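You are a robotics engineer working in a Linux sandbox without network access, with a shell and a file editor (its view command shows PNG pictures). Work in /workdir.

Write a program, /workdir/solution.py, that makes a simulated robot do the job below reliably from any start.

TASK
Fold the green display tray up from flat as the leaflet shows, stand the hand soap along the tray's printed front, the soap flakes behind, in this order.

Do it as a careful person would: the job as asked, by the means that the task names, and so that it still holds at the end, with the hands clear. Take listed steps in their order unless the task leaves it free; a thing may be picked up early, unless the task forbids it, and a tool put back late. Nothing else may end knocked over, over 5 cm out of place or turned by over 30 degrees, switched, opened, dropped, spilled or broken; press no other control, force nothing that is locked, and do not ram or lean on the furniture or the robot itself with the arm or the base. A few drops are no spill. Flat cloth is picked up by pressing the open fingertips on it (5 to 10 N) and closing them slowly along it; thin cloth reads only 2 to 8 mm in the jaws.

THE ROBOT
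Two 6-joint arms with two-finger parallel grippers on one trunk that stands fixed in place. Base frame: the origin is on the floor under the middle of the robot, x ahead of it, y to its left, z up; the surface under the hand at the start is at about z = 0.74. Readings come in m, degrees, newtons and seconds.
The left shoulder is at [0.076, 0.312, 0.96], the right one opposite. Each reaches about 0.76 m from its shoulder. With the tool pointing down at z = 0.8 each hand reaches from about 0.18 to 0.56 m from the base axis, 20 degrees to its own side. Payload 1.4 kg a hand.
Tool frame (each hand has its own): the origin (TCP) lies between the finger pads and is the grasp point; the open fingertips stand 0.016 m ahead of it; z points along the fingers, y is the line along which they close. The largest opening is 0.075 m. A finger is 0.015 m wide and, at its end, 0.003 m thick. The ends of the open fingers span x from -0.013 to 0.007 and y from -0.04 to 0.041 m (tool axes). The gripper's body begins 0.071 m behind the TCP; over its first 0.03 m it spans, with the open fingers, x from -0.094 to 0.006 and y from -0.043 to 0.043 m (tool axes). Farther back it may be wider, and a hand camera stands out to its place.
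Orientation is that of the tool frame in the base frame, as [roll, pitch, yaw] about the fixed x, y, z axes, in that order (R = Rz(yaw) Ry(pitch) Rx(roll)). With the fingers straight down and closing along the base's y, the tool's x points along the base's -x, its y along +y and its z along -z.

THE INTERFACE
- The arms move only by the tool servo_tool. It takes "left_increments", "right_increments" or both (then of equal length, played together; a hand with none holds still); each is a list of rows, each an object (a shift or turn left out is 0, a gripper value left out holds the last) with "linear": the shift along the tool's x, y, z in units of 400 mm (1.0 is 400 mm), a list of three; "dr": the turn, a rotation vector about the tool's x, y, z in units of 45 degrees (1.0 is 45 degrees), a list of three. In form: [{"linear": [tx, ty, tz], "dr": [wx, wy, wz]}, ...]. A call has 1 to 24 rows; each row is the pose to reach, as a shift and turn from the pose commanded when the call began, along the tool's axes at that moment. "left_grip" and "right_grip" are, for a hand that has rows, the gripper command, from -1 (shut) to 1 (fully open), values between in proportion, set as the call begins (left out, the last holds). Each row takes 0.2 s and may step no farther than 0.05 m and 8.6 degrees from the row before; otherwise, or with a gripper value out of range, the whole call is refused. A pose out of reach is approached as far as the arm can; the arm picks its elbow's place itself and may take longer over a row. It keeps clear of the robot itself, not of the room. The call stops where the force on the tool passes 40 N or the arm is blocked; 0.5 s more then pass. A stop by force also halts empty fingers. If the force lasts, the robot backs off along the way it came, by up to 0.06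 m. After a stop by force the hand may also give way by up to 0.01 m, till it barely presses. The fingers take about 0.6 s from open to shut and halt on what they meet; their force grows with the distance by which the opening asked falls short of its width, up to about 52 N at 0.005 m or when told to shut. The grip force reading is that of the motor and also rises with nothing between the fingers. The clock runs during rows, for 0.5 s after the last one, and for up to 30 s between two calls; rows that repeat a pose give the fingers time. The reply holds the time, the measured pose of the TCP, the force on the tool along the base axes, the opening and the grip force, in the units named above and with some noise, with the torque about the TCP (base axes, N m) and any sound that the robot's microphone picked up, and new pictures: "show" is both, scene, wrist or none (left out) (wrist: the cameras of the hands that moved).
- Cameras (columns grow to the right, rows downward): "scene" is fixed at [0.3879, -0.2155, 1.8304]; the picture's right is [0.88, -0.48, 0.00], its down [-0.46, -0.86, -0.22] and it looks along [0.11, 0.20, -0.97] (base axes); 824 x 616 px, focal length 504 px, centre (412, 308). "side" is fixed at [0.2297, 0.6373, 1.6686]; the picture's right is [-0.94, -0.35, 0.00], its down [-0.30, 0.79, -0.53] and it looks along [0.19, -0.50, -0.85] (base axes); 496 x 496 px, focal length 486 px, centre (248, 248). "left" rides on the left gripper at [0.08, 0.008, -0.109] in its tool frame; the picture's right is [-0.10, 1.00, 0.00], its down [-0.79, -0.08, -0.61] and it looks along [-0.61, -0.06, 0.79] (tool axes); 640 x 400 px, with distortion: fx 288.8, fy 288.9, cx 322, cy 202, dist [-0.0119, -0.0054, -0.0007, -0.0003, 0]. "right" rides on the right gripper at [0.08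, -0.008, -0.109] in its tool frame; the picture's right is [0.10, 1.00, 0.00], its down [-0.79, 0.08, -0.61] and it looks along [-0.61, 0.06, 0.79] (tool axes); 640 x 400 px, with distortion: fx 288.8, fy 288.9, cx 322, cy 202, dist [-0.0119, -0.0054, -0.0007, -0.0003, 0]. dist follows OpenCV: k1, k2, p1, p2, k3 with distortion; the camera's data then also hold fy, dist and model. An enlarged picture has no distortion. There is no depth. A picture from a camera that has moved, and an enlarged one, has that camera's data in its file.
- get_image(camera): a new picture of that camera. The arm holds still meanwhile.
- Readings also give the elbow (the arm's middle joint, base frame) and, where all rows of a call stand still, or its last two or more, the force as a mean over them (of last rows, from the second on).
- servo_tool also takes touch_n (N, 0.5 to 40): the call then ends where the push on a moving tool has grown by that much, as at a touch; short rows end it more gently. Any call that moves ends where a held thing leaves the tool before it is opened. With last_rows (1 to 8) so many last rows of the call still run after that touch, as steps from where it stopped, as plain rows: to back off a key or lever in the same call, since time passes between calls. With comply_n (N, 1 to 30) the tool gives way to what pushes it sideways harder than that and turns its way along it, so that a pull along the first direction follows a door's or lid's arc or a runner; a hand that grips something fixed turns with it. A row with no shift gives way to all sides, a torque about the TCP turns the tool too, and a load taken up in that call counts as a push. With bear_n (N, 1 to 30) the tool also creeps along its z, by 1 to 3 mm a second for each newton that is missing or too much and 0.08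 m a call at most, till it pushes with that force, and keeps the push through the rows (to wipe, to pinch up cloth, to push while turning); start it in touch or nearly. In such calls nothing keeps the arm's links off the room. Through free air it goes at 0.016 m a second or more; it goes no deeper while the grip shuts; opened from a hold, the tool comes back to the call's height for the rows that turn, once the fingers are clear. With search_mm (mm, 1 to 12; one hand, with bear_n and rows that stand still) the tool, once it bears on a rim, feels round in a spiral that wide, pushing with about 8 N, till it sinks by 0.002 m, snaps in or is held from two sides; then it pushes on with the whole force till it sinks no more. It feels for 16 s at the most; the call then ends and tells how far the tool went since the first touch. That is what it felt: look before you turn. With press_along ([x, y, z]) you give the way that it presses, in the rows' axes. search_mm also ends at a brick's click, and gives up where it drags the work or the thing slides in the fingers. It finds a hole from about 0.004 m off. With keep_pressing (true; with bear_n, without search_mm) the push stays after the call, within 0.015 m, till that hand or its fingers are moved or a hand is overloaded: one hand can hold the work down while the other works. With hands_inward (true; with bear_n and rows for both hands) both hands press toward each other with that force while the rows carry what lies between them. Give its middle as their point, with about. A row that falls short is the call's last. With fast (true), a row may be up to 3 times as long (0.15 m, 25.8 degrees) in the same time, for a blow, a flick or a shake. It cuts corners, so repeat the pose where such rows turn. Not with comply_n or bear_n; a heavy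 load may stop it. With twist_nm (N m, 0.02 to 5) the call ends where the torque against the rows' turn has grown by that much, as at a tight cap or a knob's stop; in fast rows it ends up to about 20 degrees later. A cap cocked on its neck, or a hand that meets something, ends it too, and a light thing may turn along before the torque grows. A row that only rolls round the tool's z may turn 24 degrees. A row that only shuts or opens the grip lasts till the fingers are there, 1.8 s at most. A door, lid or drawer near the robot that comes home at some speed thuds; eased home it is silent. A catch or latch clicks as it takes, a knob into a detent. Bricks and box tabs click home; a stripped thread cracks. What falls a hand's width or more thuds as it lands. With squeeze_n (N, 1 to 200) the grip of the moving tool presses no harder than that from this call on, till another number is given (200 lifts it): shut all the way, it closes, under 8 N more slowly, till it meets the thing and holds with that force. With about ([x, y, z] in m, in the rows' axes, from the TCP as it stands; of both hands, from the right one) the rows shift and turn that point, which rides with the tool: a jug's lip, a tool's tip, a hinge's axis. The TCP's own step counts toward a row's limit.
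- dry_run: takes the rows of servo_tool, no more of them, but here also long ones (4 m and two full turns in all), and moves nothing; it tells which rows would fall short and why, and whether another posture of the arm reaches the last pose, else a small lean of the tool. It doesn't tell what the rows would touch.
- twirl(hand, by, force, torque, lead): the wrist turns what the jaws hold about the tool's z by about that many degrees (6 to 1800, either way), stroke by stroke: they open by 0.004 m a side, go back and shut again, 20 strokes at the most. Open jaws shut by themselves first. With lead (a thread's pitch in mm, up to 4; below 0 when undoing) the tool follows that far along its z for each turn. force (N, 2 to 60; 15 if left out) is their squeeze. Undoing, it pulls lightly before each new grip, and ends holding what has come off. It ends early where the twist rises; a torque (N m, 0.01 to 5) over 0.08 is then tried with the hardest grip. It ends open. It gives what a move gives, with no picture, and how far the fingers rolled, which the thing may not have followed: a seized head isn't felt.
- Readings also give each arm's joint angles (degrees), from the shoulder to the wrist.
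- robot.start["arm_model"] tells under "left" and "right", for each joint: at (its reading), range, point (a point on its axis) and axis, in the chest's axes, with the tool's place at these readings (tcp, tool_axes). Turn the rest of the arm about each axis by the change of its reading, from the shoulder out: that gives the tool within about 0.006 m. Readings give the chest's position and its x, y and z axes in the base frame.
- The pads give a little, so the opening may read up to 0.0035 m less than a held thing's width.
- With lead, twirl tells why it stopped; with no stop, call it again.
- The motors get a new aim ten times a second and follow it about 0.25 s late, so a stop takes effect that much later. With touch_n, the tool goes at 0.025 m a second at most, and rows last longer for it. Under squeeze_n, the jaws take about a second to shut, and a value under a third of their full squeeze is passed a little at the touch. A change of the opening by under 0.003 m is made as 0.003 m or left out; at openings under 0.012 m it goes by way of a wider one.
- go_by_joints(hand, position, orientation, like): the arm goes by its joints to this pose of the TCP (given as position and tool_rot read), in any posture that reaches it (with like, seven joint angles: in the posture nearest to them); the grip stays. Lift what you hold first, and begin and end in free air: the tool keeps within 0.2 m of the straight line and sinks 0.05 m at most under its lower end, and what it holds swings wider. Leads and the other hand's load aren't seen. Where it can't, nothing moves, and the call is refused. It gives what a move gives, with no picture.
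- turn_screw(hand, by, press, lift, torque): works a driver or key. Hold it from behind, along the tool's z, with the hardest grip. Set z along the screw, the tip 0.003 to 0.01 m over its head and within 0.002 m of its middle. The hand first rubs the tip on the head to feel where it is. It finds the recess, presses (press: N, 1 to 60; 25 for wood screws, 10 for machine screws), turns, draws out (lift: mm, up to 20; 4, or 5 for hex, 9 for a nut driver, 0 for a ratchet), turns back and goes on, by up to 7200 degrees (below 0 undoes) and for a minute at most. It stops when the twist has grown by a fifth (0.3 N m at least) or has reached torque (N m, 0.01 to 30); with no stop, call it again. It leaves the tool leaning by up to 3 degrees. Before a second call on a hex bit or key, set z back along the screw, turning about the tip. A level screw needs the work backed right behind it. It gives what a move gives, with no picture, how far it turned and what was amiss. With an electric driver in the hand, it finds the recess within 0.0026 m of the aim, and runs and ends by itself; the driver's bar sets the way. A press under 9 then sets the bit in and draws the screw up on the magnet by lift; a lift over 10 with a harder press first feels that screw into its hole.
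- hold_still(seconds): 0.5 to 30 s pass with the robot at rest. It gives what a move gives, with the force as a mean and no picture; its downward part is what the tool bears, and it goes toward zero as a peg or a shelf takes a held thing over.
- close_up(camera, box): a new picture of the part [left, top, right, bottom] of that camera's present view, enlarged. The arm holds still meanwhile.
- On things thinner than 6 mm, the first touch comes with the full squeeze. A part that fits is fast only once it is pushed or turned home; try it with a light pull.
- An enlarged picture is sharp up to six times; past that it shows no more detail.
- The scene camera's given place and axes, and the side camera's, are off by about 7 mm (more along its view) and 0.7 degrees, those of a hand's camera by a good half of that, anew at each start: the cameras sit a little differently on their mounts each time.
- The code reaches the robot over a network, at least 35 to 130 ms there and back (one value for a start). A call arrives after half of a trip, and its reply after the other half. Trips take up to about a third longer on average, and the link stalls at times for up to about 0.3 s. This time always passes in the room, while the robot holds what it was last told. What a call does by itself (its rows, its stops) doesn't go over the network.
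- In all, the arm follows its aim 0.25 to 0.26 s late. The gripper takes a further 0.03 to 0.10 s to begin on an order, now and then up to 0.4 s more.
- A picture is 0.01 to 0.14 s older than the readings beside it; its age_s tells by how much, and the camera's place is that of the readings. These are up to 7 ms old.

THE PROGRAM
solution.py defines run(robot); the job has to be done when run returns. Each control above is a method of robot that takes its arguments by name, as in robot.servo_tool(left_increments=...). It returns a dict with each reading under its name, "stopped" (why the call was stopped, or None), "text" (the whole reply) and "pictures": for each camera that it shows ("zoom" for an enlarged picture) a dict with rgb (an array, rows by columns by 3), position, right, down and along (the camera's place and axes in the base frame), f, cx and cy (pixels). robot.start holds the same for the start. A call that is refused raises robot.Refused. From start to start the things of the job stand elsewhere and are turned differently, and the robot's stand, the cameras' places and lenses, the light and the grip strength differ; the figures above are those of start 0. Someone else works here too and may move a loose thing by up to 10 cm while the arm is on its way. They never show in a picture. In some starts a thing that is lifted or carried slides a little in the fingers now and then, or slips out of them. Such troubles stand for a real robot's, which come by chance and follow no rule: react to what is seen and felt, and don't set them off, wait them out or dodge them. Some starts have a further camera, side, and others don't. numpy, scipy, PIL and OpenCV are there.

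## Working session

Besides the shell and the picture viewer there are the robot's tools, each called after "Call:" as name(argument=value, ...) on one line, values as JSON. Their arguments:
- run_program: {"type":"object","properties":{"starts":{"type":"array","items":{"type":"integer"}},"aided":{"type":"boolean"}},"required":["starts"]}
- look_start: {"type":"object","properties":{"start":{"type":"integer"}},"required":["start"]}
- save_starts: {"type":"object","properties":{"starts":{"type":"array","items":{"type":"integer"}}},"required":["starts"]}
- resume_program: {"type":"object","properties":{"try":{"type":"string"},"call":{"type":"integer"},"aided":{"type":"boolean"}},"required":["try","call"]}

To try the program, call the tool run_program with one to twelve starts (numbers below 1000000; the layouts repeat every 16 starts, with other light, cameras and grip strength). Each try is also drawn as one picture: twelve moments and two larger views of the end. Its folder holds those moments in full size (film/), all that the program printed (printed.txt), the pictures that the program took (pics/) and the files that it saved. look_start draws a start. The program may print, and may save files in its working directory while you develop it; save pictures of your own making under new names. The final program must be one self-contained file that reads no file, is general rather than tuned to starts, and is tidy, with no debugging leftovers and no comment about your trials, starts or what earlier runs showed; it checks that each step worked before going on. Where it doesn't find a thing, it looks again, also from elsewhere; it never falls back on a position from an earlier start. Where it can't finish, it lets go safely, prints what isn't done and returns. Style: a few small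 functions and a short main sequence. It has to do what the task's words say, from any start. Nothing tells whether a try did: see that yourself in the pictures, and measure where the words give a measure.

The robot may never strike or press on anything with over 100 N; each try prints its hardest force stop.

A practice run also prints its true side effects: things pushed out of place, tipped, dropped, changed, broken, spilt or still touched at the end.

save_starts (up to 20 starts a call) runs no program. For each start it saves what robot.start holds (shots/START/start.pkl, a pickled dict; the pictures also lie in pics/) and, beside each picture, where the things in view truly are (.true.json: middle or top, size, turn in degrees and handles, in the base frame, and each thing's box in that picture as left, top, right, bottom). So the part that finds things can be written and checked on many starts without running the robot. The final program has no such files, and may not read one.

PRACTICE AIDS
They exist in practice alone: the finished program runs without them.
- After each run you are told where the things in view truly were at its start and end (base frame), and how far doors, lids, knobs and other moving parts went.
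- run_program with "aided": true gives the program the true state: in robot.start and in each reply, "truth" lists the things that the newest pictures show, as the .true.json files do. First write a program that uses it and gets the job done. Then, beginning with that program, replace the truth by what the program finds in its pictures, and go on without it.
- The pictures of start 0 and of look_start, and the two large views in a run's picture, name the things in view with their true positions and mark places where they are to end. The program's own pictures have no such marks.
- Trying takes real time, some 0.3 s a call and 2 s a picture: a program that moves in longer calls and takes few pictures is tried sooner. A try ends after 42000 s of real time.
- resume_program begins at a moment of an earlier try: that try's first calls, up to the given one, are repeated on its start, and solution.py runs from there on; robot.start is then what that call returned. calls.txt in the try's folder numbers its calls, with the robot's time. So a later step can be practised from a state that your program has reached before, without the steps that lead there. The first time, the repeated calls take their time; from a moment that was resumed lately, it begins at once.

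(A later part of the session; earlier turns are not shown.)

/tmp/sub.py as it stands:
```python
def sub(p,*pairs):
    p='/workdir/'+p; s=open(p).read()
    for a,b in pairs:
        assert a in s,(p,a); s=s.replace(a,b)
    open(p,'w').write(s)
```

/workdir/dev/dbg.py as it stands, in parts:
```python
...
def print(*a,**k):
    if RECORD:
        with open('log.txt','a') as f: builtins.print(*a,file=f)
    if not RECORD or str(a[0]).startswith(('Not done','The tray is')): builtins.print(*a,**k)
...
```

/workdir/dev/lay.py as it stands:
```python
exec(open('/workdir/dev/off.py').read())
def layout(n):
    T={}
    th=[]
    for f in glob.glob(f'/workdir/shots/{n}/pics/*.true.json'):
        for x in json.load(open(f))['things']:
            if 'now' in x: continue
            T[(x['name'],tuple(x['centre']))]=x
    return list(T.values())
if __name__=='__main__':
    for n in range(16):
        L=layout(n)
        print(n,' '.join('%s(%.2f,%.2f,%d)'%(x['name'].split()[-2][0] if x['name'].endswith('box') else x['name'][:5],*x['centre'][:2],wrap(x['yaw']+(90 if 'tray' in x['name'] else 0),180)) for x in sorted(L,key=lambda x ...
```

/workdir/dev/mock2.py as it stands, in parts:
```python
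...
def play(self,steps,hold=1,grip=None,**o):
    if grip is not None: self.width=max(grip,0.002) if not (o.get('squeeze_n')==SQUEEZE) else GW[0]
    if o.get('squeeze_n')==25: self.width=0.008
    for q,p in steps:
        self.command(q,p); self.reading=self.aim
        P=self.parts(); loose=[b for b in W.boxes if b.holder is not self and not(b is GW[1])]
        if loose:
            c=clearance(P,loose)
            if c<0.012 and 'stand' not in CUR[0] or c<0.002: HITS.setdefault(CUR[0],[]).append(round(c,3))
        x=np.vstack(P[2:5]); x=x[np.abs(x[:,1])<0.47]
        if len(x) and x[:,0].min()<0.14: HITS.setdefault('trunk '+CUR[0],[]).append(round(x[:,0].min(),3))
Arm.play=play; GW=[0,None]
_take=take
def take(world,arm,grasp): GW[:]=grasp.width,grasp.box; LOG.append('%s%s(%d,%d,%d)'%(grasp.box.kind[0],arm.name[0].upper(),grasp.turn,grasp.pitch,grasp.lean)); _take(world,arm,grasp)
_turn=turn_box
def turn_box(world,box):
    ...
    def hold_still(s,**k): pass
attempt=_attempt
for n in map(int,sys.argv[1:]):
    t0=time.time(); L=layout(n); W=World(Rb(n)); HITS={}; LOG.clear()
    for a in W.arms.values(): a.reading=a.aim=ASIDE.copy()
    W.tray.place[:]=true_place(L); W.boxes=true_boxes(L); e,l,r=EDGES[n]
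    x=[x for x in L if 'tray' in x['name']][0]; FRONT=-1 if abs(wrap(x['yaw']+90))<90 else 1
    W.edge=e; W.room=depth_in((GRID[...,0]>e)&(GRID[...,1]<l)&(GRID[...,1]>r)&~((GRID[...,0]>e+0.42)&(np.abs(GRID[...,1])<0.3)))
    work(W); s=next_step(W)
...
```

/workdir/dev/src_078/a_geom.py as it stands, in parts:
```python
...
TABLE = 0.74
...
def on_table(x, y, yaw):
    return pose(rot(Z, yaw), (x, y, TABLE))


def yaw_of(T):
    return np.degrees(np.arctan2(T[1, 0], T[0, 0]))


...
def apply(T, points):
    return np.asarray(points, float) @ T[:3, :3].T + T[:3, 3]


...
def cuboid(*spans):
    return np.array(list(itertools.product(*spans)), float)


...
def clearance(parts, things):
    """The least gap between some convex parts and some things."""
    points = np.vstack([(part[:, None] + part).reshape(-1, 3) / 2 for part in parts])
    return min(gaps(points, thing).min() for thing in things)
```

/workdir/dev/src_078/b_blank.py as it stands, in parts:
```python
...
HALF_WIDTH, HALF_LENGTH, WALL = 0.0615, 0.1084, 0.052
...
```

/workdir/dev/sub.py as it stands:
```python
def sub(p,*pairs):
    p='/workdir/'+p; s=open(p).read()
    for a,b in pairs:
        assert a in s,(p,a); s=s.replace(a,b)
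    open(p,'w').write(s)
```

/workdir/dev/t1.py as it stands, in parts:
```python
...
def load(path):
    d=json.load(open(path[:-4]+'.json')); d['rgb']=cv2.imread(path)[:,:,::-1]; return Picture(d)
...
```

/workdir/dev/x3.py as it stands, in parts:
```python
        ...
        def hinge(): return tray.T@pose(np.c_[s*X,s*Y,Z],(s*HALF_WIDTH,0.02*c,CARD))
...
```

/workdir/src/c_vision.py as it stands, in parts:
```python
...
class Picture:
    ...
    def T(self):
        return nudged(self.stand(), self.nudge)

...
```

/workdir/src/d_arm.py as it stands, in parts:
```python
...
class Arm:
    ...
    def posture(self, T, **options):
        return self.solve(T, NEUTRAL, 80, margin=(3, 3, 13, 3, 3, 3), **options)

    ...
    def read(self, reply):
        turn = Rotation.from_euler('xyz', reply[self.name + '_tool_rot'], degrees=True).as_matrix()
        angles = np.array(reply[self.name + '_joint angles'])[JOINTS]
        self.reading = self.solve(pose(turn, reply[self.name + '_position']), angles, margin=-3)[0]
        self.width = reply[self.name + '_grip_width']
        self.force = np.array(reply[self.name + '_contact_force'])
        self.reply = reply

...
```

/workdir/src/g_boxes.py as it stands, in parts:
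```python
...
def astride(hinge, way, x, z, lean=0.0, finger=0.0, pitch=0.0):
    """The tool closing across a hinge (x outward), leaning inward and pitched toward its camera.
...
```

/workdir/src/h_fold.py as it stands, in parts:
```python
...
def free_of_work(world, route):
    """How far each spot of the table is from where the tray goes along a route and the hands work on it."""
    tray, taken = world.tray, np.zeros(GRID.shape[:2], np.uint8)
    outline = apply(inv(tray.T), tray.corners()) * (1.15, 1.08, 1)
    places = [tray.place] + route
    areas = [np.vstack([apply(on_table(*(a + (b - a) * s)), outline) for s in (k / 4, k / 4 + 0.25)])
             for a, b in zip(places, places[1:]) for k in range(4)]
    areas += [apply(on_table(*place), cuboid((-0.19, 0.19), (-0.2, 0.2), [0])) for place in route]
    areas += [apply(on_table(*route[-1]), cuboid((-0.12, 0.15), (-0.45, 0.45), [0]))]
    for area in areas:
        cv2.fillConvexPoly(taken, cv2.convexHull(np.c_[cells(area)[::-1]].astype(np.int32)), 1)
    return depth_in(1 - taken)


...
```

```bash
cd /workdir && cat src/c_vision.py src/f_look.py
```

```text
# ---------------------------------------------------------------- pictures

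class Picture:
    """A picture with its lens, its camera's pose and masks of the colours that matter."""

    def __init__(self, data):
        U, _, Vt = np.linalg.svd(np.c_[data['right'], data['down'], data['along']])
        given = pose(U @ Vt, data['position'])
        self.stand, self.nudge = lambda: given, np.zeros(6)
        self.f = np.array([data['f'], data.get('fy', data['f'])])
        self.centre = np.array([data['cx'], data['cy']]) - 0.5
        self.dist = np.array(data.get('dist', np.zeros(5)), float)
        rgb = np.asarray(data['rgb'], np.float32)
        few = rgb[::4, ::4].reshape(-1, 3)
        grey = few[(np.ptp(few, axis=1) < 0.22 * few.max(1)) & (few.max(1) > 60)]
        neutral = np.median(grey, 0) if len(grey) > 100 else np.full(3, 128, np.float32)
        r, g, b = cv2.split(cv2.GaussianBlur(rgb / neutral, (0, 0), 0.7))
        self.light = (r + g + b) / 3
        green = (2 * g - r - b) / (r + g + b + 0.25)
        warm = (r - b) / (r + g + b + 0.25) + 0.025 * (self.light - 1)
        rough = cv2.morphologyEx(self.light, cv2.MORPH_GRADIENT, np.ones((3, 3))) > 0.1 * self.light
        self.levels = {'tray': 2 * g - r - b, 'soap': warm - 2 * np.maximum(green - 0.02, 0),
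                       'flakes': -warm - np.maximum(green - 0.02, 0)}
        self.masks = {'tray': g - np.maximum(r, b) > 0.11 * (g + 0.06),
                      'soap': (warm > 0.025) & (green < 0.04) & (self.light > 0.3),
                      'flakes': (warm < np.where(self.light > 0.55, -0.028, -0.09)) & (green < 0.06),
                      'table': (np.hypot(warm, green) < 0.04) & (self.light > 0.5) & ~rough}
        self.blocked, self.dazzled = np.zeros(g.shape, np.float32), (few.min(1) > 240).mean() > 0.1
        self.glare = rgb.max(2) > 250

    @property
    def T(self):
        return nudged(self.stand(), self.nudge)

    def project(self, points):
        """Pixels of points given in the camera's frame."""
        xy = points[..., :2] / np.maximum(points[..., 2:], 0.005)
        x, y = np.clip(xy[..., 0], -2, 2), np.clip(xy[..., 1], -2, 2)
        r2 = np.minimum(x * x + y * y, 2.5)
        k1, k2, p1, p2, k3 = self.dist
        tangential = np.stack([2 * p1 * x * y + p2 * (r2 + 2 * x * x), p1 * (r2 + 2 * y * y) + 2 * p2 * x * y], -1)
        return (xy * (1 + r2 * (k1 + r2 * (k2 + r2 * k3)))[..., None] + tangential) * self.f + self.centre

    def pixels(self, points):
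        """Pixels of points given in the base frame."""
        return self.project(apply(inv(self.T), points))

    def rays(self, pixels):
        """Directions in the camera's frame that the pixels look along."""
        rays = np.c_[(pixels - self.centre) / self.f, np.ones(len(pixels))]
        for _ in range(3):
            rays[:, :2] -= (self.project(rays) - pixels) / self.f
        return rays

    def without(self, parts):
        """A copy in which whatever lies behind these convex parts counts as hidden."""
        picture = copy.copy(self)
        picture.blocked = self.blocked.copy()
        for part in parts:
            part = apply(inv(self.T), part)
            if (part[:, 2] > 0.01).sum() > 2:
                hull = cv2.convexHull(self.project(part[part[:, 2] > 0.01]).astype(np.int32))
                cv2.fillConvexPoly(picture.blocked, hull, 1)
        return picture

    def washed_out(self, kind):
        """Where the picture is too bright to tell whether a pale box is there."""
        return self.glare & ~self.masks[kind] & (kind in SIZES)

    def shows(self, kind, points):
        """How much of a colour shows at these points: 0 to 1, or NaN where that cannot be seen."""
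        pixels = self.pixels(points)
        shown = sample(self.masks[kind], pixels)
        return np.where(sample(self.blocked + self.washed_out(kind), pixels, 1.0) > 0.01, np.nan, shown)


def sample(image, pixels, border=0.0):
    grid = pixels.astype(np.float32).reshape(len(pixels), -1, 2)
    values = cv2.remap(image.astype(np.float32), grid[..., 0], grid[..., 1], cv2.INTER_LINEAR, borderValue=border)
    return values.reshape(pixels.shape[:-1])


def find_steps(picture, kind, pixels, normals, reach):
    """How far along each normal a colour ends (NaN where it doesn't), and which of the pixels are in view."""
    offsets = np.arange(-reach - 3, reach + 3.1, 0.5)
    lines = pixels[:, None] + normals[:, None] * offsets[:, None]
    level, mask = sample(picture.levels[kind], lines), sample(picture.masks[kind], lines)
    hidden = sample(picture.blocked, lines, 1.0) > 0.01
    drop = level[:, 3:-9] + level[:, 4:-8] - level[:, 8:-4] - level[:, 9:-3]
    valid = (mask[:, :-12] > 0.9) & (np.minimum(mask[:, 10:-2], mask[:, 12:]) < 0.1)
    valid &= ~(hidden[:, :-12] | hidden[:, 6:-6] | hidden[:, 12:])
    washed = sample(picture.washed_out(kind), pixels - 3 * normals) > 0.5
    in_view, offsets = ~hidden[:, np.abs(offsets + 1) < 4].any(1) & (valid.any(1) | ~washed), offsets[6:-6]
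    score = np.where(valid, drop, 0) * (1 - 0.5 * np.abs(offsets) / reach)
    near = np.clip(score.argmax(1), 2, len(offsets) - 3)[:, None] + np.arange(-2, 3)
    weight = np.maximum(np.take_along_axis(drop, near, 1), 1e-6) ** 2
    found = (weight * offsets[near]).sum(1) / weight.sum(1)
    return np.where((score.max(1) > 0) & in_view, found, np.nan), in_view


def match(picture, thing, reach):
    """A function that gives by how many pixels a thing's outline misses the edges found near it now."""
    points, normals = thing.outline(picture)
    if not len(normals):
        return lambda: np.zeros(0), 0
    pixels = picture.pixels(points())
    found, in_view = find_steps(picture, thing.kind, pixels, normals, reach)
    seen = pixels + normals * found[:, None]
    return lambda: ((picture.pixels(points()) - seen) * normals).sum(1)[np.isfinite(found)], in_view.sum()


class Unknowns:
    """Arrays that a fit may change in place, each with the spread by which it may be off (0 where it is known)."""

    def __init__(self, *pairs):
        self.slots = [(array, k, spread) for array, spreads in pairs
                      for k, spread in enumerate(np.broadcast_to(spreads, len(array))) if spread]
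        self.start = [array[k] for array, k, _ in self.slots]
        self.x = np.zeros(len(self.slots))

    def set(self, x):
        """Put each one x spreads from where it started."""
        for (array, k, spread), start, value in zip(self.slots, self.start, x):
            array[k] = start + spread * value


def fit(sightings, unknowns, reaches):
    """Fit the outlines of (picture, thing) pairs to the edges seen; tells what share of them then matches."""
    x = unknowns.x

    def errors(x):
        unknowns.set(x)
        return np.concatenate([error() for error, _ in matches])

    for reach in reaches:
        matches = [match(picture, thing, reach) for picture, thing in sightings]
        for _ in range(3):
            r = errors(x)
            J = np.stack([errors(x + d) - r for d in np.eye(len(x)) * 1e-3], 1) * 1e3
            scale = max(0.8, reach / 3)
            w = 1 / (1 + (r / scale) ** 2) ** 2 / (1.5 + scale / 4) ** 2
            x -= np.linalg.solve(J.T @ (J * w[:, None]) + np.eye(len(x)), J.T @ (w * r) + x)
        unknowns.set(x)
    return (np.abs(errors(x)) < reaches[-1] / 2).sum() / max(sum(expected for _, expected in matches), 30)


def search(thing, pictures, unknowns):
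    """Change the unknowns, in ever finer steps, so that a thing's faces cover its colour best."""
    votes = [(2 * picture.masks[thing.kind] - 1.0) * (1 - picture.blocked) * ~picture.washed_out(thing.kind)
             for picture in pictures]
    votes = [cv2.resize(vote, None, fx=0.25, fy=0.25, interpolation=cv2.INTER_AREA) for vote in votes]

    def cover(x):
        unknowns.set(x)
        faces, total = thing.faces(), -2 * x @ x
        for picture, vote in zip(pictures, votes):
            canvas = np.zeros(vote.shape, np.uint8)
            for face in picture.pixels(faces):
                cv2.fillConvexPoly(canvas, (face * 4 - 6).astype(np.int32), 1, shift=4)
            total += vote[canvas > 0].sum()
        return total

    x = unknowns.x
    best = cover(x)
    for step in (1, 0.5, 0.25, 0.12, 0.06):
        while True:
            before = best
            for d in np.r_[np.eye(len(x)), -np.eye(len(x))] * step:
                score = cover(x + d)
                if score > best:
                    best, x[:] = score, x + d
            if best == before:
                break
    return cover(x)


def chain_outline(picture, corners, path, count):
    """Points and pixel normals along edges (pairs of indices into corners()) that run clockwise in the picture."""
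    first, second = np.repeat(path, count, 0).T
    share = np.tile((np.arange(count) + 0.5) / count, len(path))[:, None]
    along = picture.pixels(corners()[second]) - picture.pixels(corners()[first])
    normals = along[:, ::-1] * (1, -1) / (np.linalg.norm(along, axis=1, keepdims=True) + 1e-9)

    def points():
        at = corners()
        return at[first] * (1 - share) + at[second] * share
    return points, normals


# ---------------------------------------------------------------- looking

CELL = 0.005
GRID = np.stack(np.broadcast_arrays(np.arange(0.1, 0.85, CELL)[:, None], np.arange(-0.7, 0.7, CELL), TABLE), -1)
WOBBLE = np.repeat([0.15, 0.7], 3)   # degrees by which the joints' offsets change from posture to posture


class World:
    """The two arms, by their sides, and all that has been seen of the things on the table."""

    def __init__(self, robot):
        self.robot, self.arms = robot, {side: Arm(robot, side) for side in SIGNS}
        for side, arm in self.arms.items():
            arm.other = self.arms[-side]
        self.tray, self.boxes = Tray((0.42, 0, 0)), []
        self.scene_nudge, self.room, self.edge, self.looks = np.zeros(6), None, None, 0

    def things_but(self, box):
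        return [self.tray] + [other for other in self.boxes if other is not box]

    def arms_in_turn(self):
        """The arms in the order in which they can leave the work: first the one that reaches across."""
        return sorted(self.arms.values(), key=lambda arm: arm.side * arm.T[1, 3])


def cells(points):
    """Rows and columns of the grid under these points."""
    index = np.round((points - GRID[0, 0])[..., :2] / CELL).astype(int)
    return tuple(np.clip(index, 0, np.array(GRID.shape[:2]) - 1).T)


def smooth(image, radius):
    disc = cv2.getStructuringElement(cv2.MORPH_ELLIPSE, (2 * round(radius / CELL) + 1,) * 2).astype(np.float32)
    return cv2.filter2D(image.astype(np.float32), -1, disc / disc.sum())


def depth_in(mask):
    """How far each cell lies inside a region of the grid."""
    return cv2.distanceTransform(np.pad(mask.astype(np.uint8), 1), cv2.DIST_L2, 5)[1:-1, 1:-1] * CELL


def aim_camera(arm, point, facing, tilt, distance):
    """Put the hand's camera at a distance from a point, toward an azimuth on the arm's side and tilted from above."""
    toward = rot(Z, facing * arm.side) @ X
    R = rot(np.cross(Z, toward), tilt - 18) @ np.c_[toward, np.cross(toward, Z), -Z]
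    eye = point + distance * (sind(tilt) * toward + cosd(tilt) * Z)
    T = pose(R, eye - R @ arm.eye[:3, 3])
    T[:3, 3] = np.clip(T[:3, 3], (0.25, -0.6, TABLE + CLEAR), (0.52, 0.6, 2))
    arm.go(T, grip=OPEN, squeeze_n=200)


def snap(arm):
    return arm.picture().without(arm.parts()[:3] + arm.other.parts())


def scene_picture(world):
    picture = Picture(world.robot.get_image(camera='scene')['pictures']['scene'])
    picture.nudge = world.scene_nudge
    return picture.without(world.arms[1].parts() + world.arms[-1].parts())


def standing_parts(world):
    return [face for face in world.tray.faces() if face[:, 2].max() > TABLE + 0.02]


def edge_on_parts(tray, picture):
    """The standing panels that show a near camera little but their cut edges."""
    parts = []
    for P, face in zip(tray.T @ panel_poses(tray.angles), tray.faces()):
        if face[:, 2].max() > TABLE + 0.02 and abs(apply(inv(P), picture.T[:3, 3])[2]) < 0.03:
            parts.append(np.r_[face + 0.005 * P[:3, 2], face - 0.005 * P[:3, 2]])
    return parts


def sighting(world, picture, thing):
    """A thing and a picture in which whatever may cover its outline counts as hidden."""
    def nearer(part):
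        return np.linalg.norm(part.mean(0) - picture.T[:3, 3]) < np.linalg.norm((thing.T - picture.T)[:3, 3])

    parts = [box.corners() for box in world.boxes if box is not thing
             and (thing.kind in ('tray', box.kind) or nearer(box.corners()))]
    if thing.kind != 'tray':
        parts += filter(nearer, standing_parts(world))
    return picture.without(parts), thing


def sightings_of(world, pictures, *things):
    """All pairs of pictures and things, but for the pale boxes in pictures that are too bright."""
    return [sighting(world, picture, thing) for picture in pictures for thing in things
            if thing.kind == 'tray' or not picture.dazzled]


def overview(world):
    """Pictures of the whole table, from the fixed camera and from the hands, each time from other places."""
    world.looks += 1
    for arm in world.arms_in_turn():
        arm.offset[:] = arm.usual_offset
        arm.travel(ASIDE, 0.21, grip=OPEN, squeeze_n=200)
    pictures = [scene_picture(world)]
    for arm in world.arms.values():
        for x, y, facing, tilt in ((0.38, 0.55, 105, 12), (0.45, 0.42, 170, 25), (0.45, 0.25, 110, 25)):
            aim_camera(arm, np.array([x, y * arm.side, TABLE]), facing + 15 * (world.looks % 3 - 1), tilt, 0.43)
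            pictures.append(snap(arm))
    return pictures


# the tray

def search_tray(world, pictures):
    """Look for the tray all over the middle of the table."""
    tray, guesses = world.tray, []
    for y, turn in itertools.product((0, 0.15, -0.15), (0, 60, -60)):
        guess = copy.deepcopy(tray)
        guess.place[:] = 0.42, y, tray.place[2] + turn
        guesses.append((search(guess, pictures, Unknowns((guess.place, (0.05, 0.05, 25)))), guess.place))
    place = max(guesses, key=lambda guess: guess[0])[1]
    tray.place[:] = *place[:2], tray.place[2] + wrap(place[2] - tray.place[2], 180)


def calibrate(world, scene):
    """Find from several views of the blank and of the fingers what the cameras' and joints' readings are off by."""
    tray, views = world.tray, []
    for arm in world.arms.values():
        own = []
        for y, *view in ((0.05, 60, 35, 0.38), (0.08, 100, 22, 0.33), (0.03, 140, 40, 0.4), (0, 100, 45, 0.42)):
            aim_camera(arm, tray.T[:3, 3] + y * arm.side * Y, *view)
            own.append(arm.picture())
        arm.mount_error[:], arm.offset[:] = 0, 0
        fit([(picture, Fingers(arm)) for picture in own], Unknowns((arm.mount_error, np.repeat([0.004, 0.4], 3))),
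            (30, 20, 10, 5, 3))
        own = [picture.without(apply(picture.T @ inv(arm.eye), part) for part in hand_parts(OPEN)[:3]) for picture in own]
        unknowns = Unknowns((arm.offset, (1, 0.5, 0.6, 2, 2, 2)))
        search(tray, own, unknowns)
        fit(sightings_of(world, own, tray), unknowns, (20, 10, 5))
        views += own
    unknowns = Unknowns((tray.place, (0.02, 0.02, 2)), (scene.nudge, np.repeat([0.007, 0.7], 3)),
                        *[(arm.offset, (1, 0.5, 0.5, 2, 2, 2)) for arm in world.arms.values()],
                        *[(picture.nudge, np.repeat([0.001, 0.2], 3)) for picture in views])
    share = fit(sightings_of(world, views + [scene], tray), unknowns, (8, 4, 3))
    note('calibrated', round(share, 2), *[arm.offset.round(1) for arm in world.arms.values()])
    if share < 0.75:
        unknowns.set(0 * unknowns.x)
        raise Trouble('the views of the blank do not agree')
    for arm in world.arms.values():
        arm.usual_offset = arm.offset.copy()
    return views


def track_tray(world, pictures):
    """Find how the last work has left the tray; tells whether it is seen well."""
    tray, guesses = world.tray, []
    change = np.array([tray.hoped.get(flap, angle) for flap, angle in zip(FLAPS, tray.angles)]) - tray.angles
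    doubt = np.array([6 + abs(turn) / 5 if flap in tray.hoped else 0 for flap, turn in zip(FLAPS, change)])
    pictures = [sighting(world, picture, tray)[0] for picture in pictures]
    for share in (1, 0.5, 0) if tray.hoped else (1,):
        guess = copy.deepcopy(tray)
        guess.angles += change * share
        search(guess, pictures, Unknowns((guess.place, (0.02, 0.02, 6)), (guess.angles, doubt)))
        unknowns = Unknowns((guess.place, (0.005, 0.005, 2)), (guess.angles, 2 + doubt / 2),
                            *[(picture.nudge, np.repeat([0.001, 0.2], 3)) for picture in pictures])
        guesses.append((fit([(picture, guess) for picture in pictures], unknowns, (8, 5, 3)) + 0.02 * share, guess))
        for picture in pictures:
            picture.nudge[:] = 0
    score, guess = max(guesses, key=lambda guess: guess[0])
    note('  tracked', np.round([g[0] for g in guesses], 2)) if score < 0.9 else 0
    if score > 0.7:
        tray.place, tray.angles, tray.hoped = guess.place, guess.angles, {}
    return score > 0.7


def printed_share(tray, side, picture):
    """How much of a wall's outer face is not green, or NaN where the picture does not show that face."""
    wall = tray.T @ panel_poses(tray.angles)[1 + FLAPS.index(('wall', side))]
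    if -unit(apply(inv(wall), picture.T[:3, 3]) - side * HALF_WIDTH * X)[2] < 0.2:
        return np.nan
    points = cuboid(side * (HALF_WIDTH + np.arange(0.009, 0.044, 0.001)), np.arange(-0.09, 0.09, 0.001), [-CARD / 2])
    green = picture.shows('tray', apply(wall, points))
    return 1 - np.nanmean(green) if np.isfinite(green).mean() > 0.7 else np.nan


def find_front(world):
    """Look at both long walls from outside: the printed one is the front."""
    world.looks += 1
    printed = {side: [] for side in SIGNS}
    for arm, side in itertools.product(world.arms.values(), SIGNS):
        outward = wrap(world.tray.place[2] + 90 - 90 * side) * arm.side
        if 0 < outward < 180:
            aim_camera(arm, world.tray.T[:3, 3], np.clip(outward, 75, 140) + 8 * (world.looks % 3 - 1), 50, 0.36)
            printed[side].append(printed_share(world.tray, side, peek(world, [arm], world.tray)))
    shares = {side: np.nanmax(printed[side] + [0]) for side in SIGNS}
    front = max(shares, key=shares.get)
    note('  print', {k: np.round(v, 3) for k, v in printed.items()})
    if shares[front] > 0.02 + 2 * shares[-front]:
        world.tray.front = front


# the boxes and the table

def seen_share(kind, points, pictures):
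    shown = np.array([picture.shows(kind, at) for picture in pictures for at in points])
    return np.nansum(shown, 0), np.isfinite(shown).sum(0)


def find_boxes(world, pictures):
    """Add the boxes that are missing: where their colour shows from all sides and their outline fits."""
    pictures = [picture for picture in pictures if not picture.dazzled]
    for kind, count in COUNTS.items():
        known = [box.corners() for box in world.boxes] + standing_parts(world)
        shown, seen = seen_share(kind, [GRID + SIZES[kind][2] * h * Z for h in (0.15, 0.6, 1)],
                                 [picture.without(known) for picture in pictures])
        likely, found = smooth(shown, 0.02) / (smooth(seen, 0.02) + 0.5), []
        while sum(box.kind == kind for box in world.boxes) < count and likely.max() > 0.6:
            spot = GRID.reshape(-1, 3)[likely.argmax()]
            likely[np.linalg.norm(GRID - spot, axis=-1) < SIZES[kind][1] - 0.004] = 0
            found.append(Box(kind, standing(kind, *spot[:2], 0)))
            world.boxes.append(found[-1])
        for box in found:
            fit_box(world, box, pictures)
        for box in found:
            if fit_box(world, box, pictures) < 0.75 and fit_box(world, box, close_views(world, box) or pictures, True) < 0.7:
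                world.boxes.remove(box)


def close_views(world, box):
    arm, pictures = world.arms[1 if box.T[1, 3] > 0 else -1], []
    arm.other.travel(ASIDE)
    for facing in (175, 105):
        aim_camera(arm, box.T[:3, 3], facing, 25, 0.38)
        pictures.append(snap(arm))
    return [picture for picture in pictures if not picture.dazzled]


def fit_box(world, box, pictures, widely=False):
    """Try a box in all turns near where it seems to be; tells what share of its outline fits at best."""
    sightings, (x, y), guesses = sightings_of(world, pictures, box), box.T[:2, 3], []
    for turn in range(0, 180, 30):
        box.give_to(None, standing(box.kind, x, y, turn))
        if widely:
            search(box, [picture for picture, _ in sightings], Unknowns((box.shift, sliding(0.02, 15))))
        guesses.append((fit(sightings, Unknowns((box.shift, sliding(0.008, 15))), (10, 6, 4)), box.T))
    share, T = max(guesses, key=lambda guess: guess[0])
    note('  box', box.kind, T[:2, 3], '%.2f' % share, widely)
    box.give_to(None, T)
    return share


def sliding(distance, degrees):
    return distance, distance, 0, 0, 0, degrees


def still_there(world, box, pictures):
    core = apply(box.T, cuboid(*[np.linspace(-0.3, 0.3, 4)] * 3) * box.size)
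    shown, seen = seen_share(box.kind, [core], [picture for picture, _ in sightings_of(world, pictures, box)])
    note('  there', box.kind, box.T[:2, 3], shown.sum(), seen.sum()) if shown.sum() < 0.8 * seen.sum() else 0
    return shown.sum() >= 0.6 * seen.sum() - 5


def map_table(world, pictures):
    """Find how far each spot is from the table's edges and from the leaflet, and where its near edge runs."""
    pictures = [picture.without(box.corners() for box in world.boxes) for picture in pictures]
    (plain, seen), (green, _) = (seen_share(kind, [GRID], pictures) for kind in ('table', 'tray'))
    for box in world.boxes:
        under = gaps(GRID, box) < 0.01
        plain[under] = seen[under] = 1
    plain = smooth(plain + green, 0.015) > 0.75 * smooth(seen, 0.015)
    outlines = cv2.findContours(plain.astype(np.uint8), cv2.RETR_EXTERNAL, cv2.CHAIN_APPROX_NONE)[0]
    table = cv2.fillPoly(np.zeros(plain.shape, np.uint8), [max(outlines, key=cv2.contourArea)], 1)
    world.room = depth_in(table)
    world.edge = GRID[np.argmax(table[:, np.abs(GRID[0, :, 1]) < 0.4].mean(1) > 0.7), 0, 0]


# keeping up

def explore(world):
    """Find the blank, the boxes and the table, and learn the robot's own errors."""
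    pictures = overview(world)
    search_tray(world, pictures)
    fit([(pictures[0], world.tray)], Unknowns((world.tray.place, (0.01, 0.01, 3))), (10, 6, 3))
    pictures += calibrate(world, pictures[0])
    world.boxes = []
    find_boxes(world, pictures)
    map_table(world, pictures)


def survey(world):
    """With both hands clear, look the tray and the boxes over; what is not where it was is looked for everywhere."""
    for _ in range(3):
        for arm in world.arms_in_turn():
            arm.offset[:] = arm.usual_offset
            aim_camera(arm, world.tray.T[:3, 3] + 0.07 * arm.side * Y, 100, 42, 0.42)
        pictures = [snap(arm) for arm in world.arms.values()]
        if track_tray(world, pictures):
            break
        search_tray(world, overview(world))
        world.tray.hoped = dict(zip(FLAPS, world.tray.angles)) | world.tray.hoped
    else:
        raise Trouble('the tray cannot be made out')
    pictures.append(scene_picture(world))
    world.boxes = [box for box in world.boxes if still_there(world, box, pictures)]
    for _ in range(3):
        if len(world.boxes) < sum(COUNTS.values()):
            find_boxes(world, pictures + overview(world))


def peek(world, arms, *things):
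    """Check from near by that things are where they were, and take up the small errors that show."""
    pictures, pairs = [], []
    for arm in arms:
        arm.offset[:] = arm.usual_offset
        picture = snap(arm)
        pictures.append(picture.without(edge_on_parts(world.tray, picture)))
        pairs.append((arm.offset, WOBBLE))
    for thing in things:
        if thing is world.tray:
            pairs += [(thing.place, (0.003, 0.003, 1)), (thing.angles, 2)]
        else:
            pairs += [(thing.shift, (0.004, 0.002, 0.004, 2, 6, 2) if thing.holder in arms else sliding(0.008, 8))]
    unknowns, sightings = Unknowns(*pairs), sightings_of(world, pictures, *things)
    if sightings and fit(sightings, unknowns, (32, 16, 8, 5)) < 0.6:
        unknowns.set(0 * unknowns.x)
        world.boxes = [box for box in world.boxes if box not in things or box.holder in arms]
        raise Trouble(f'the {things[0].kind} is not where it was')
    return pictures[0]
```

```bash
cd /workdir && cat > dev/mock3.py <<'EOF'
src=open('/workdir/dev/mock2.py').read()
src=src.replace("if c<0.012 and 'stand' not in CUR[0] or c<0.002: HITS.setdefault(CUR[0],[]).append(round(c,3))",
"""if c<0.012 and 'stand' not in CUR[0] or c<0.002:
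                import inspect
                fn=[f.function for f in inspect.stack()[1:7] if f.function not in('glide','swing','play','attempt','work')][:2]
                for i,part in enumerate(P):
                    for b in loose:
                        cc=clearance([part],[b])
                        if cc<0.012: HITS.setdefault('%s %s part%d %s%s'%(fn,self.name,i,b.kind,b.T[:2,3].round(2)),[]).append(round(cc,3))""")
src=src.replace("attempt=_attempt","""attempt=_attempt
_T=Trouble.__init__ if False else None
class Trouble(Exception):
    def __init__(s,m):
        import inspect
        super().__init__(m+' '+str([(f.function,f.lineno) for f in inspect.stack()[1:4]]))
""")
exec(src)
EOF
nproc; for n in 0 2 3 4 5 1 12; do python3 dev/mock3.py $n > /tmp/m$n.txt 2>&1 & done; wait; for n in 0 2 3 4 5 1 12; do cat /tmp/m$n.txt; done
```

```text
2
0 front -1 OK 37s [ 0.41 -0.28]>[ 0.42 -0.53] fR(90,0,0) [0.46 0.45]>[0.45 0.52] sL(90,0,0) [0.48 0.3 ]>[0.39 0.61] sL(90,0,0) [0.68 0.29]>[0.45 0.25] sL(90,45,0) sL(90,15,0) sL(90,0,0) sL(90,0,0) fR(-90,30,0) fR(90,30,0) {"['through', 'roll_end'] right part5 flakes[ 0.63 -0.31]": 0.0, "['lock_end', 'close_end'] right part5 flakes[ 0.63 -0.31]": 0.0, "['press', 'lock_end'] right part5 flakes[ 0.63 -0.31]": 0.0}
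2 front -1 OK 35s [0.27 0.35]>[0.26 0.52] sL(-90,0,0) [ 0.31 -0.49]>[ 0.32 -0.53] fR(90,0,0) [0.37 0.27]>[0.39 0.52] sL(90,0,0) [ 0.43 -0.39]>[ 0.46 -0.52] fR(90,0,0) sL(90,15,0) sL(90,0,0) sL(-90,0,0) fR(90,30,0) fR(90,15,0) {"['through', 'roll_end'] left part5 soap[0.57 0.32]": 0.0, "['through', 'roll_end'] left part4 soap[0.57 0.32]": 0.007, "['lock_end', 'close_end'] left part4 soap[0.57 0.32]": 0.007, "['lock_end', 'close_end'] left part5 soap[0.57 0.32]": 0.001, "['press', 'lock_end'] left part4 soap[0.57 0.32]": 0.007, "['press', 'lock_end'] left part5 soap[0.57 0.32]": 0.001}
3 front 1 OK 34s [0.33 0.13]>[0.33 0.52] sL(-90,0,0) [ 0.33 -0.47]>[ 0.34 -0.53] fR(90,0,0) [0.41 0.24]>[0.46 0.52] sL(-90,0,0) [0.5  0.32]>[0.59 0.31] sL(90,15,0) sL(90,15,0) sL(-90,15,0) sL(-90,0,0) fR(-90,30,0) fR(90,15,0) {"['through', 'roll_end'] left part5 soap[0.59 0.31]": 0.0, "['lock_end', 'close_end'] left part5 soap[0.59 0.31]": 0.0, "['press', 'lock_end'] left part5 soap[0.59 0.31]": 0.0}
4 front -1 OK 36s [0.28 0.13]>[0.31 0.52] sL(90,0,0) [0.3  0.24]>[0.45 0.52] sL(90,0,0) [ 0.36 -0.47]>[ 0.35 -0.53] fR(90,0,0) [ 0.48 -0.44]>[ 0.49 -0.51] fR(90,15,0) [0.48 0.29]>[0.59 0.3 ] sL(90,15,0) sL(90,15,0) sL(90,0,0) sL(90,0,0) fR(90,30,0) fR(90,15,0) {"['through', 'roll_end'] left part5 soap[0.59 0.3 ]": 0.0, "['lock_end', 'close_end'] left part5 soap[0.59 0.3 ]": 0.0, "['press', 'lock_end'] left part5 soap[0.59 0.3 ]": 0.0}
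Trouble: the right arm cannot reach that far [('glide', 185), ('stroke', 94), ('raise_wall', 185)]
Trouble: the right arm cannot reach that far [('glide', 185), ('stroke', 94), ('raise_wall', 185)]
Trouble: the right arm cannot reach that far [('glide', 185), ('stroke', 94), ('raise_wall', 185)]
Trouble: the right arm cannot reach that far [('glide', 185), ('stroke', 94), ('raise_wall', 185)]
5 front -1 OK 38s [ 0.45 -0.26]>[ 0.44 -0.53] fR(90,0,0) [0.62 0.28]>[0.44 0.52] sL(90,30,0) [0.67 0.39]>[0.45 0.25] sL(0,45,0) sL(90,15,0) sL(90,15,8) sL(90,0,0) fR(90,30,0) TURN1 fR(90,65,0) {}
1 front -1 OK 35s [ 0.22 -0.22]>[ 0.23 -0.53] fR(90,-15,-8) [0.24 0.42]>[0.25 0.52] sL(-90,0,0) [0.33 0.28]>[0.38 0.52] sL(90,0,0) [ 0.42 -0.24]>[ 0.42 -0.53] fR(90,0,0) [0.53 0.37]>[0.32 0.62] sL(-90,15,0) sL(90,15,0) sL(-90,0,0) sL(-90,0,0) fR(90,30,0) [ 0.23 -0.53]>[ 0.41 -0.25] fR(90,-15,0) fR(90,15,0) {'trunk raise the long walls': 0.139}
12 front 1 OK 32s [0.42 0.28]>[0.43 0.52] sL(90,0,0) [ 0.54 -0.37]>[ 0.33 -0.54] fR(90,15,0) [0.55 0.21]>[0.3  0.52] sL(90,15,0) [0.56 0.12]>[0.59 0.35] sL(90,30,0) sL(90,15,0) sL(90,15,0) sL(90,0,0) fR(90,15,0) fR(90,15,0) {"['take', 'take'] left part1 soap[0.56 0.12]": 0.01}
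```

```bash
cd /workdir && cat > dev/mock4.py <<'EOF'
src=open('/workdir/dev/mock2.py').read()
src=src.replace("        x=np.vstack(P[2:5])","""        if CUR[0][:4] in('roll','pres','fold','rais'):
            import inspect
            fn=[f.function for f in inspect.stack()[1:9]]
            if 'move_aside' not in fn and 'drag' not in fn and 'pull_by_wall' not in fn:
                pts=np.vstack([(part[:, None] + part).reshape(-1, 3) / 2 for part in P])
                pts=pts[pts[:,2]<TABLE+0.135]
                PTS.append((CUR[0][:4],pts-(W.tray.place[0],W.tray.place[1],TABLE)))
        x=np.vstack(P[2:5])""")
src='PTS=[]\n'+src
exec(src)
im=np.full((500,1000,3),255,np.uint8)
for k,p in PTS:
    for x,y,z in p:
        c=(0,0,255) if z<0.09 else (255,160,0)
        if k=='rais': c=(0,160,0) if z<0.09 else (160,220,160)
        cv2.circle(im,(int(500-y*1000),int(280-x*1000)),1,c,-1)
for a in range(-500,501,50):
    cv2.line(im,(500-a,0),(500-a,500),(200,200,200) if a%100 else (120,120,120),1); cv2.line(im,(0,280-a),(1000,280-a),(200,200,200) if a%100 else (120,120,120),1)
cv2.circle(im,(500,280),5,(0,0,0),-1)
cv2.imwrite('v/a.png',im)
EOF
python3 dev/mock4.py 0 2
```

```text
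0 front -1 OK 16s [ 0.41 -0.28]>[ 0.42 -0.53] fR(90,0,0) [0.46 0.45]>[0.45 0.52] sL(90,0,0) [0.48 0.3 ]>[0.39 0.61] sL(90,0,0) [0.68 0.29]>[0.45 0.25] sL(90,45,0) sL(90,15,0) sL(90,0,0) sL(90,0,0) fR(-90,30,0) fR(90,30,0) {'roll the right end over': 0.0}
2 front -1 OK 17s [0.27 0.35]>[0.26 0.52] sL(-90,0,0) [ 0.31 -0.49]>[ 0.32 -0.53] fR(90,0,0) [0.37 0.27]>[0.39 0.52] sL(90,0,0) [ 0.43 -0.39]>[ 0.46 -0.52] fR(90,0,0) sL(90,15,0) sL(90,0,0) sL(-90,0,0) fR(90,30,0) fR(90,15,0) {'roll the left end over': 0.0}
```

View /workdir/v/a.png

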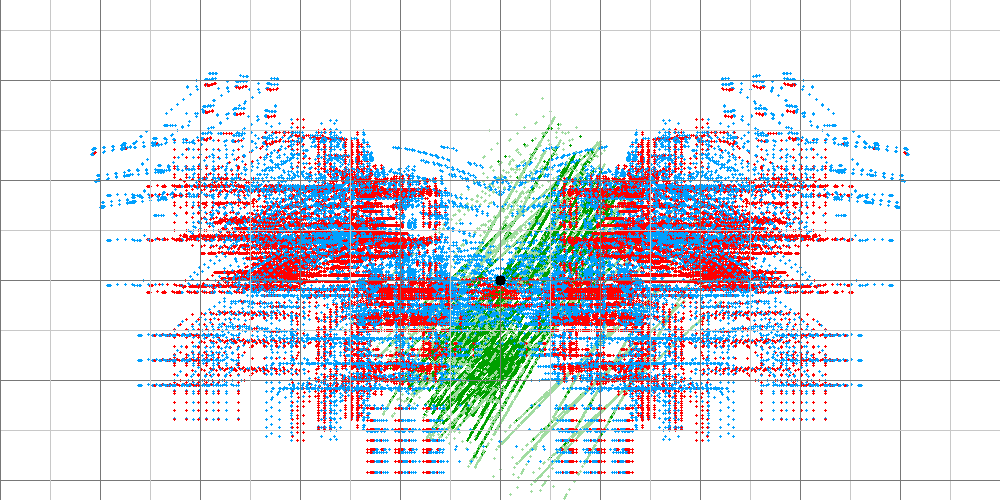

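```bash
cd /workdir && python3 - <<'EOF'
exec(open('dev/sub.py').read())
sub('src/h_fold.py',("""    areas += [apply(on_table(*route[-1]), cuboid((-0.12, 0.15), (-0.45, 0.45), [0]))]
""","""    areas += [apply(on_table(*route[-1]), np.r_[cuboid((-0.12, 0.15), (-0.45, 0.45), [0]), cuboid([0.22], (-0.33, 0.33), [0])])]
"""))
EOF
cat > dev/mock5.py <<'EOF'
src=open('/workdir/dev/mock2.py').read()
src=src.replace("attempt=_attempt","""attempt=_attempt
_stroke=stroke
def stroke(arm,hinge,way,span,top):
    print('stroke',arm.name,hinge[:3,3].round(3),round(yaw_of(hinge)),way,top,W.tray.place,W.tray['wall',1],W.tray['wall',-1])
    if span==WALL:
        for lean in (-2,10,20,30,40,45):
            q,m=arm.posture(astride(hinge,way,-0.0065,0,lean,-WALL/2)); print('   ',lean,q.round(0),round(m,4))
    _stroke(arm,hinge,way,span,top)
""")
exec(src)
EOF
python3 dev/mock5.py 5 2>&1 | head -70; python3 - <<'EOF'
import pickle
s=pickle.load(open('/workdir/shots/5/start.pkl','rb'))
print(s['arm_model']['right']['range'], s['chest position'])
EOF
```

```text
stroke right [ 0.486 -0.065  0.743] -5 -1 45.0 [ 0.43  0.   -5.  ] 0.0 0.0
    -2 [ 31.  76.  33.  71.  89. -54.] 0.0049
    10 [ 34.  62.  60.  49.  96. -52.] 0.0
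    20 [ 36.  55.  77.  33. 103. -51.] 0.0
    30 [ 39.  50.  89.  18. 110. -50.] 0.0
    40 [ 41.  48. 100.   3. 118. -51.] 0.0
    45 [ 43.  48. 104.  -5. 122. -52.] 0.0
Trouble: the right arm cannot reach that far
stroke right [ 0.486 -0.065  0.743] -5 -1 45.0 [ 0.43  0.   -5.  ] 22.4 0.0
    -2 [ 31.  76.  33.  71.  89. -54.] 0.0049
    10 [ 34.  62.  60.  49.  96. -52.] 0.0
    20 [ 36.  55.  77.  33. 103. -51.] 0.0
    30 [ 39.  50.  89.  18. 110. -50.] 0.0
    40 [ 41.  48. 100.   3. 118. -51.] 0.0
    45 [ 43.  48. 104.  -5. 122. -52.] 0.0
Trouble: the right arm cannot reach that far
stroke right [ 0.486 -0.065  0.743] -5 -1 45.0 [ 0.43  0.   -5.  ] 38.08 0.0
    -2 [ 31.  76.  33.  71.  89. -54.] 0.0049
    10 [ 34.  62.  60.  49.  96. -52.] 0.0
    20 [ 36.  55.  77.  33. 103. -51.] 0.0
    30 [ 39.  50.  89.  18. 110. -50.] 0.0
    40 [ 41.  48. 100.   3. 118. -51.] 0.0
    45 [ 43.  48. 104.  -5. 122. -52.] 0.0
Trouble: the right arm cannot reach that far
stroke right [ 0.486 -0.065  0.743] -5 -1 45.0 [ 0.43  0.   -5.  ] 49.056 0.0
    -2 [ 31.  76.  33.  71.  89. -54.] 0.0049
    10 [ 34.  62.  60.  49.  96. -52.] 0.0
    20 [ 36.  55.  77.  33. 103. -51.] 0.0
    30 [ 39.  50.  89.  18. 110. -50.] 0.0
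    40 [ 41.  48. 100.   3. 118. -51.] 0.0
    45 [ 43.  48. 104.  -5. 122. -52.] 0.0
Trouble: the right arm cannot reach that far
stroke right [0.344 0.001 0.743] 135 1 45.0 [  0.43   0.   -45.  ] 84.0 0.0
    -2 [50. 55. 76. 49. 92.  5.] 0.0
    10 [45. 54. 77. 49. 80. -0.] 0.0
    20 [41. 55. 76. 51. 70. -4.] 0.0
    30 [37. 58. 73. 54. 60. -9.] 0.0
    40 [ 34.  62.  68.  59.  51. -15.] 0.0
    45 [ 32.  65.  65.  63.  46. -18.] 0.0
stroke right [0.344 0.001 0.743] 135 1 45.0 [  0.43   0.   -45.  ] 84.0 22.4
    -2 [50. 55. 76. 49. 92.  5.] 0.0
    10 [45. 54. 77. 49. 80. -0.] 0.0
    20 [41. 55. 76. 51. 70. -4.] 0.0
    30 [37. 58. 73. 54. 60. -9.] 0.0
    40 [ 34.  62.  68.  59.  51. -15.] 0.0
    45 [ 32.  65.  65.  63.  46. -18.] 0.0
stroke left [0.392 0.168 0.743] 90 1 40.0 [0.395 0.    0.   ] 84.0 84.0
stroke right [ 0.392 -0.168  0.743] -90 -1 40.0 [0.395 0.    0.   ] 84.0 84.0
5 front -1 OK 11s [ 0.45 -0.26]>[ 0.44 -0.53] fR(90,0,0) [0.62 0.28]>[0.44 0.52] sL(90,30,0) [0.67 0.39]>[0.45 0.25] sL(0,45,0) sL(90,15,0) sL(90,15,8) sL(90,0,0) fR(90,30,0) TURN1 fR(90,65,0) {}
[[-148.0, 173.0], [-88.0, 118.0], [0.0, 0.0], [2.0, 175.0], [-88.0, 88.0], [2.0, 178.0], [-118.0, 118.0]] [-0.0001, 0.0, 0.96]
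```

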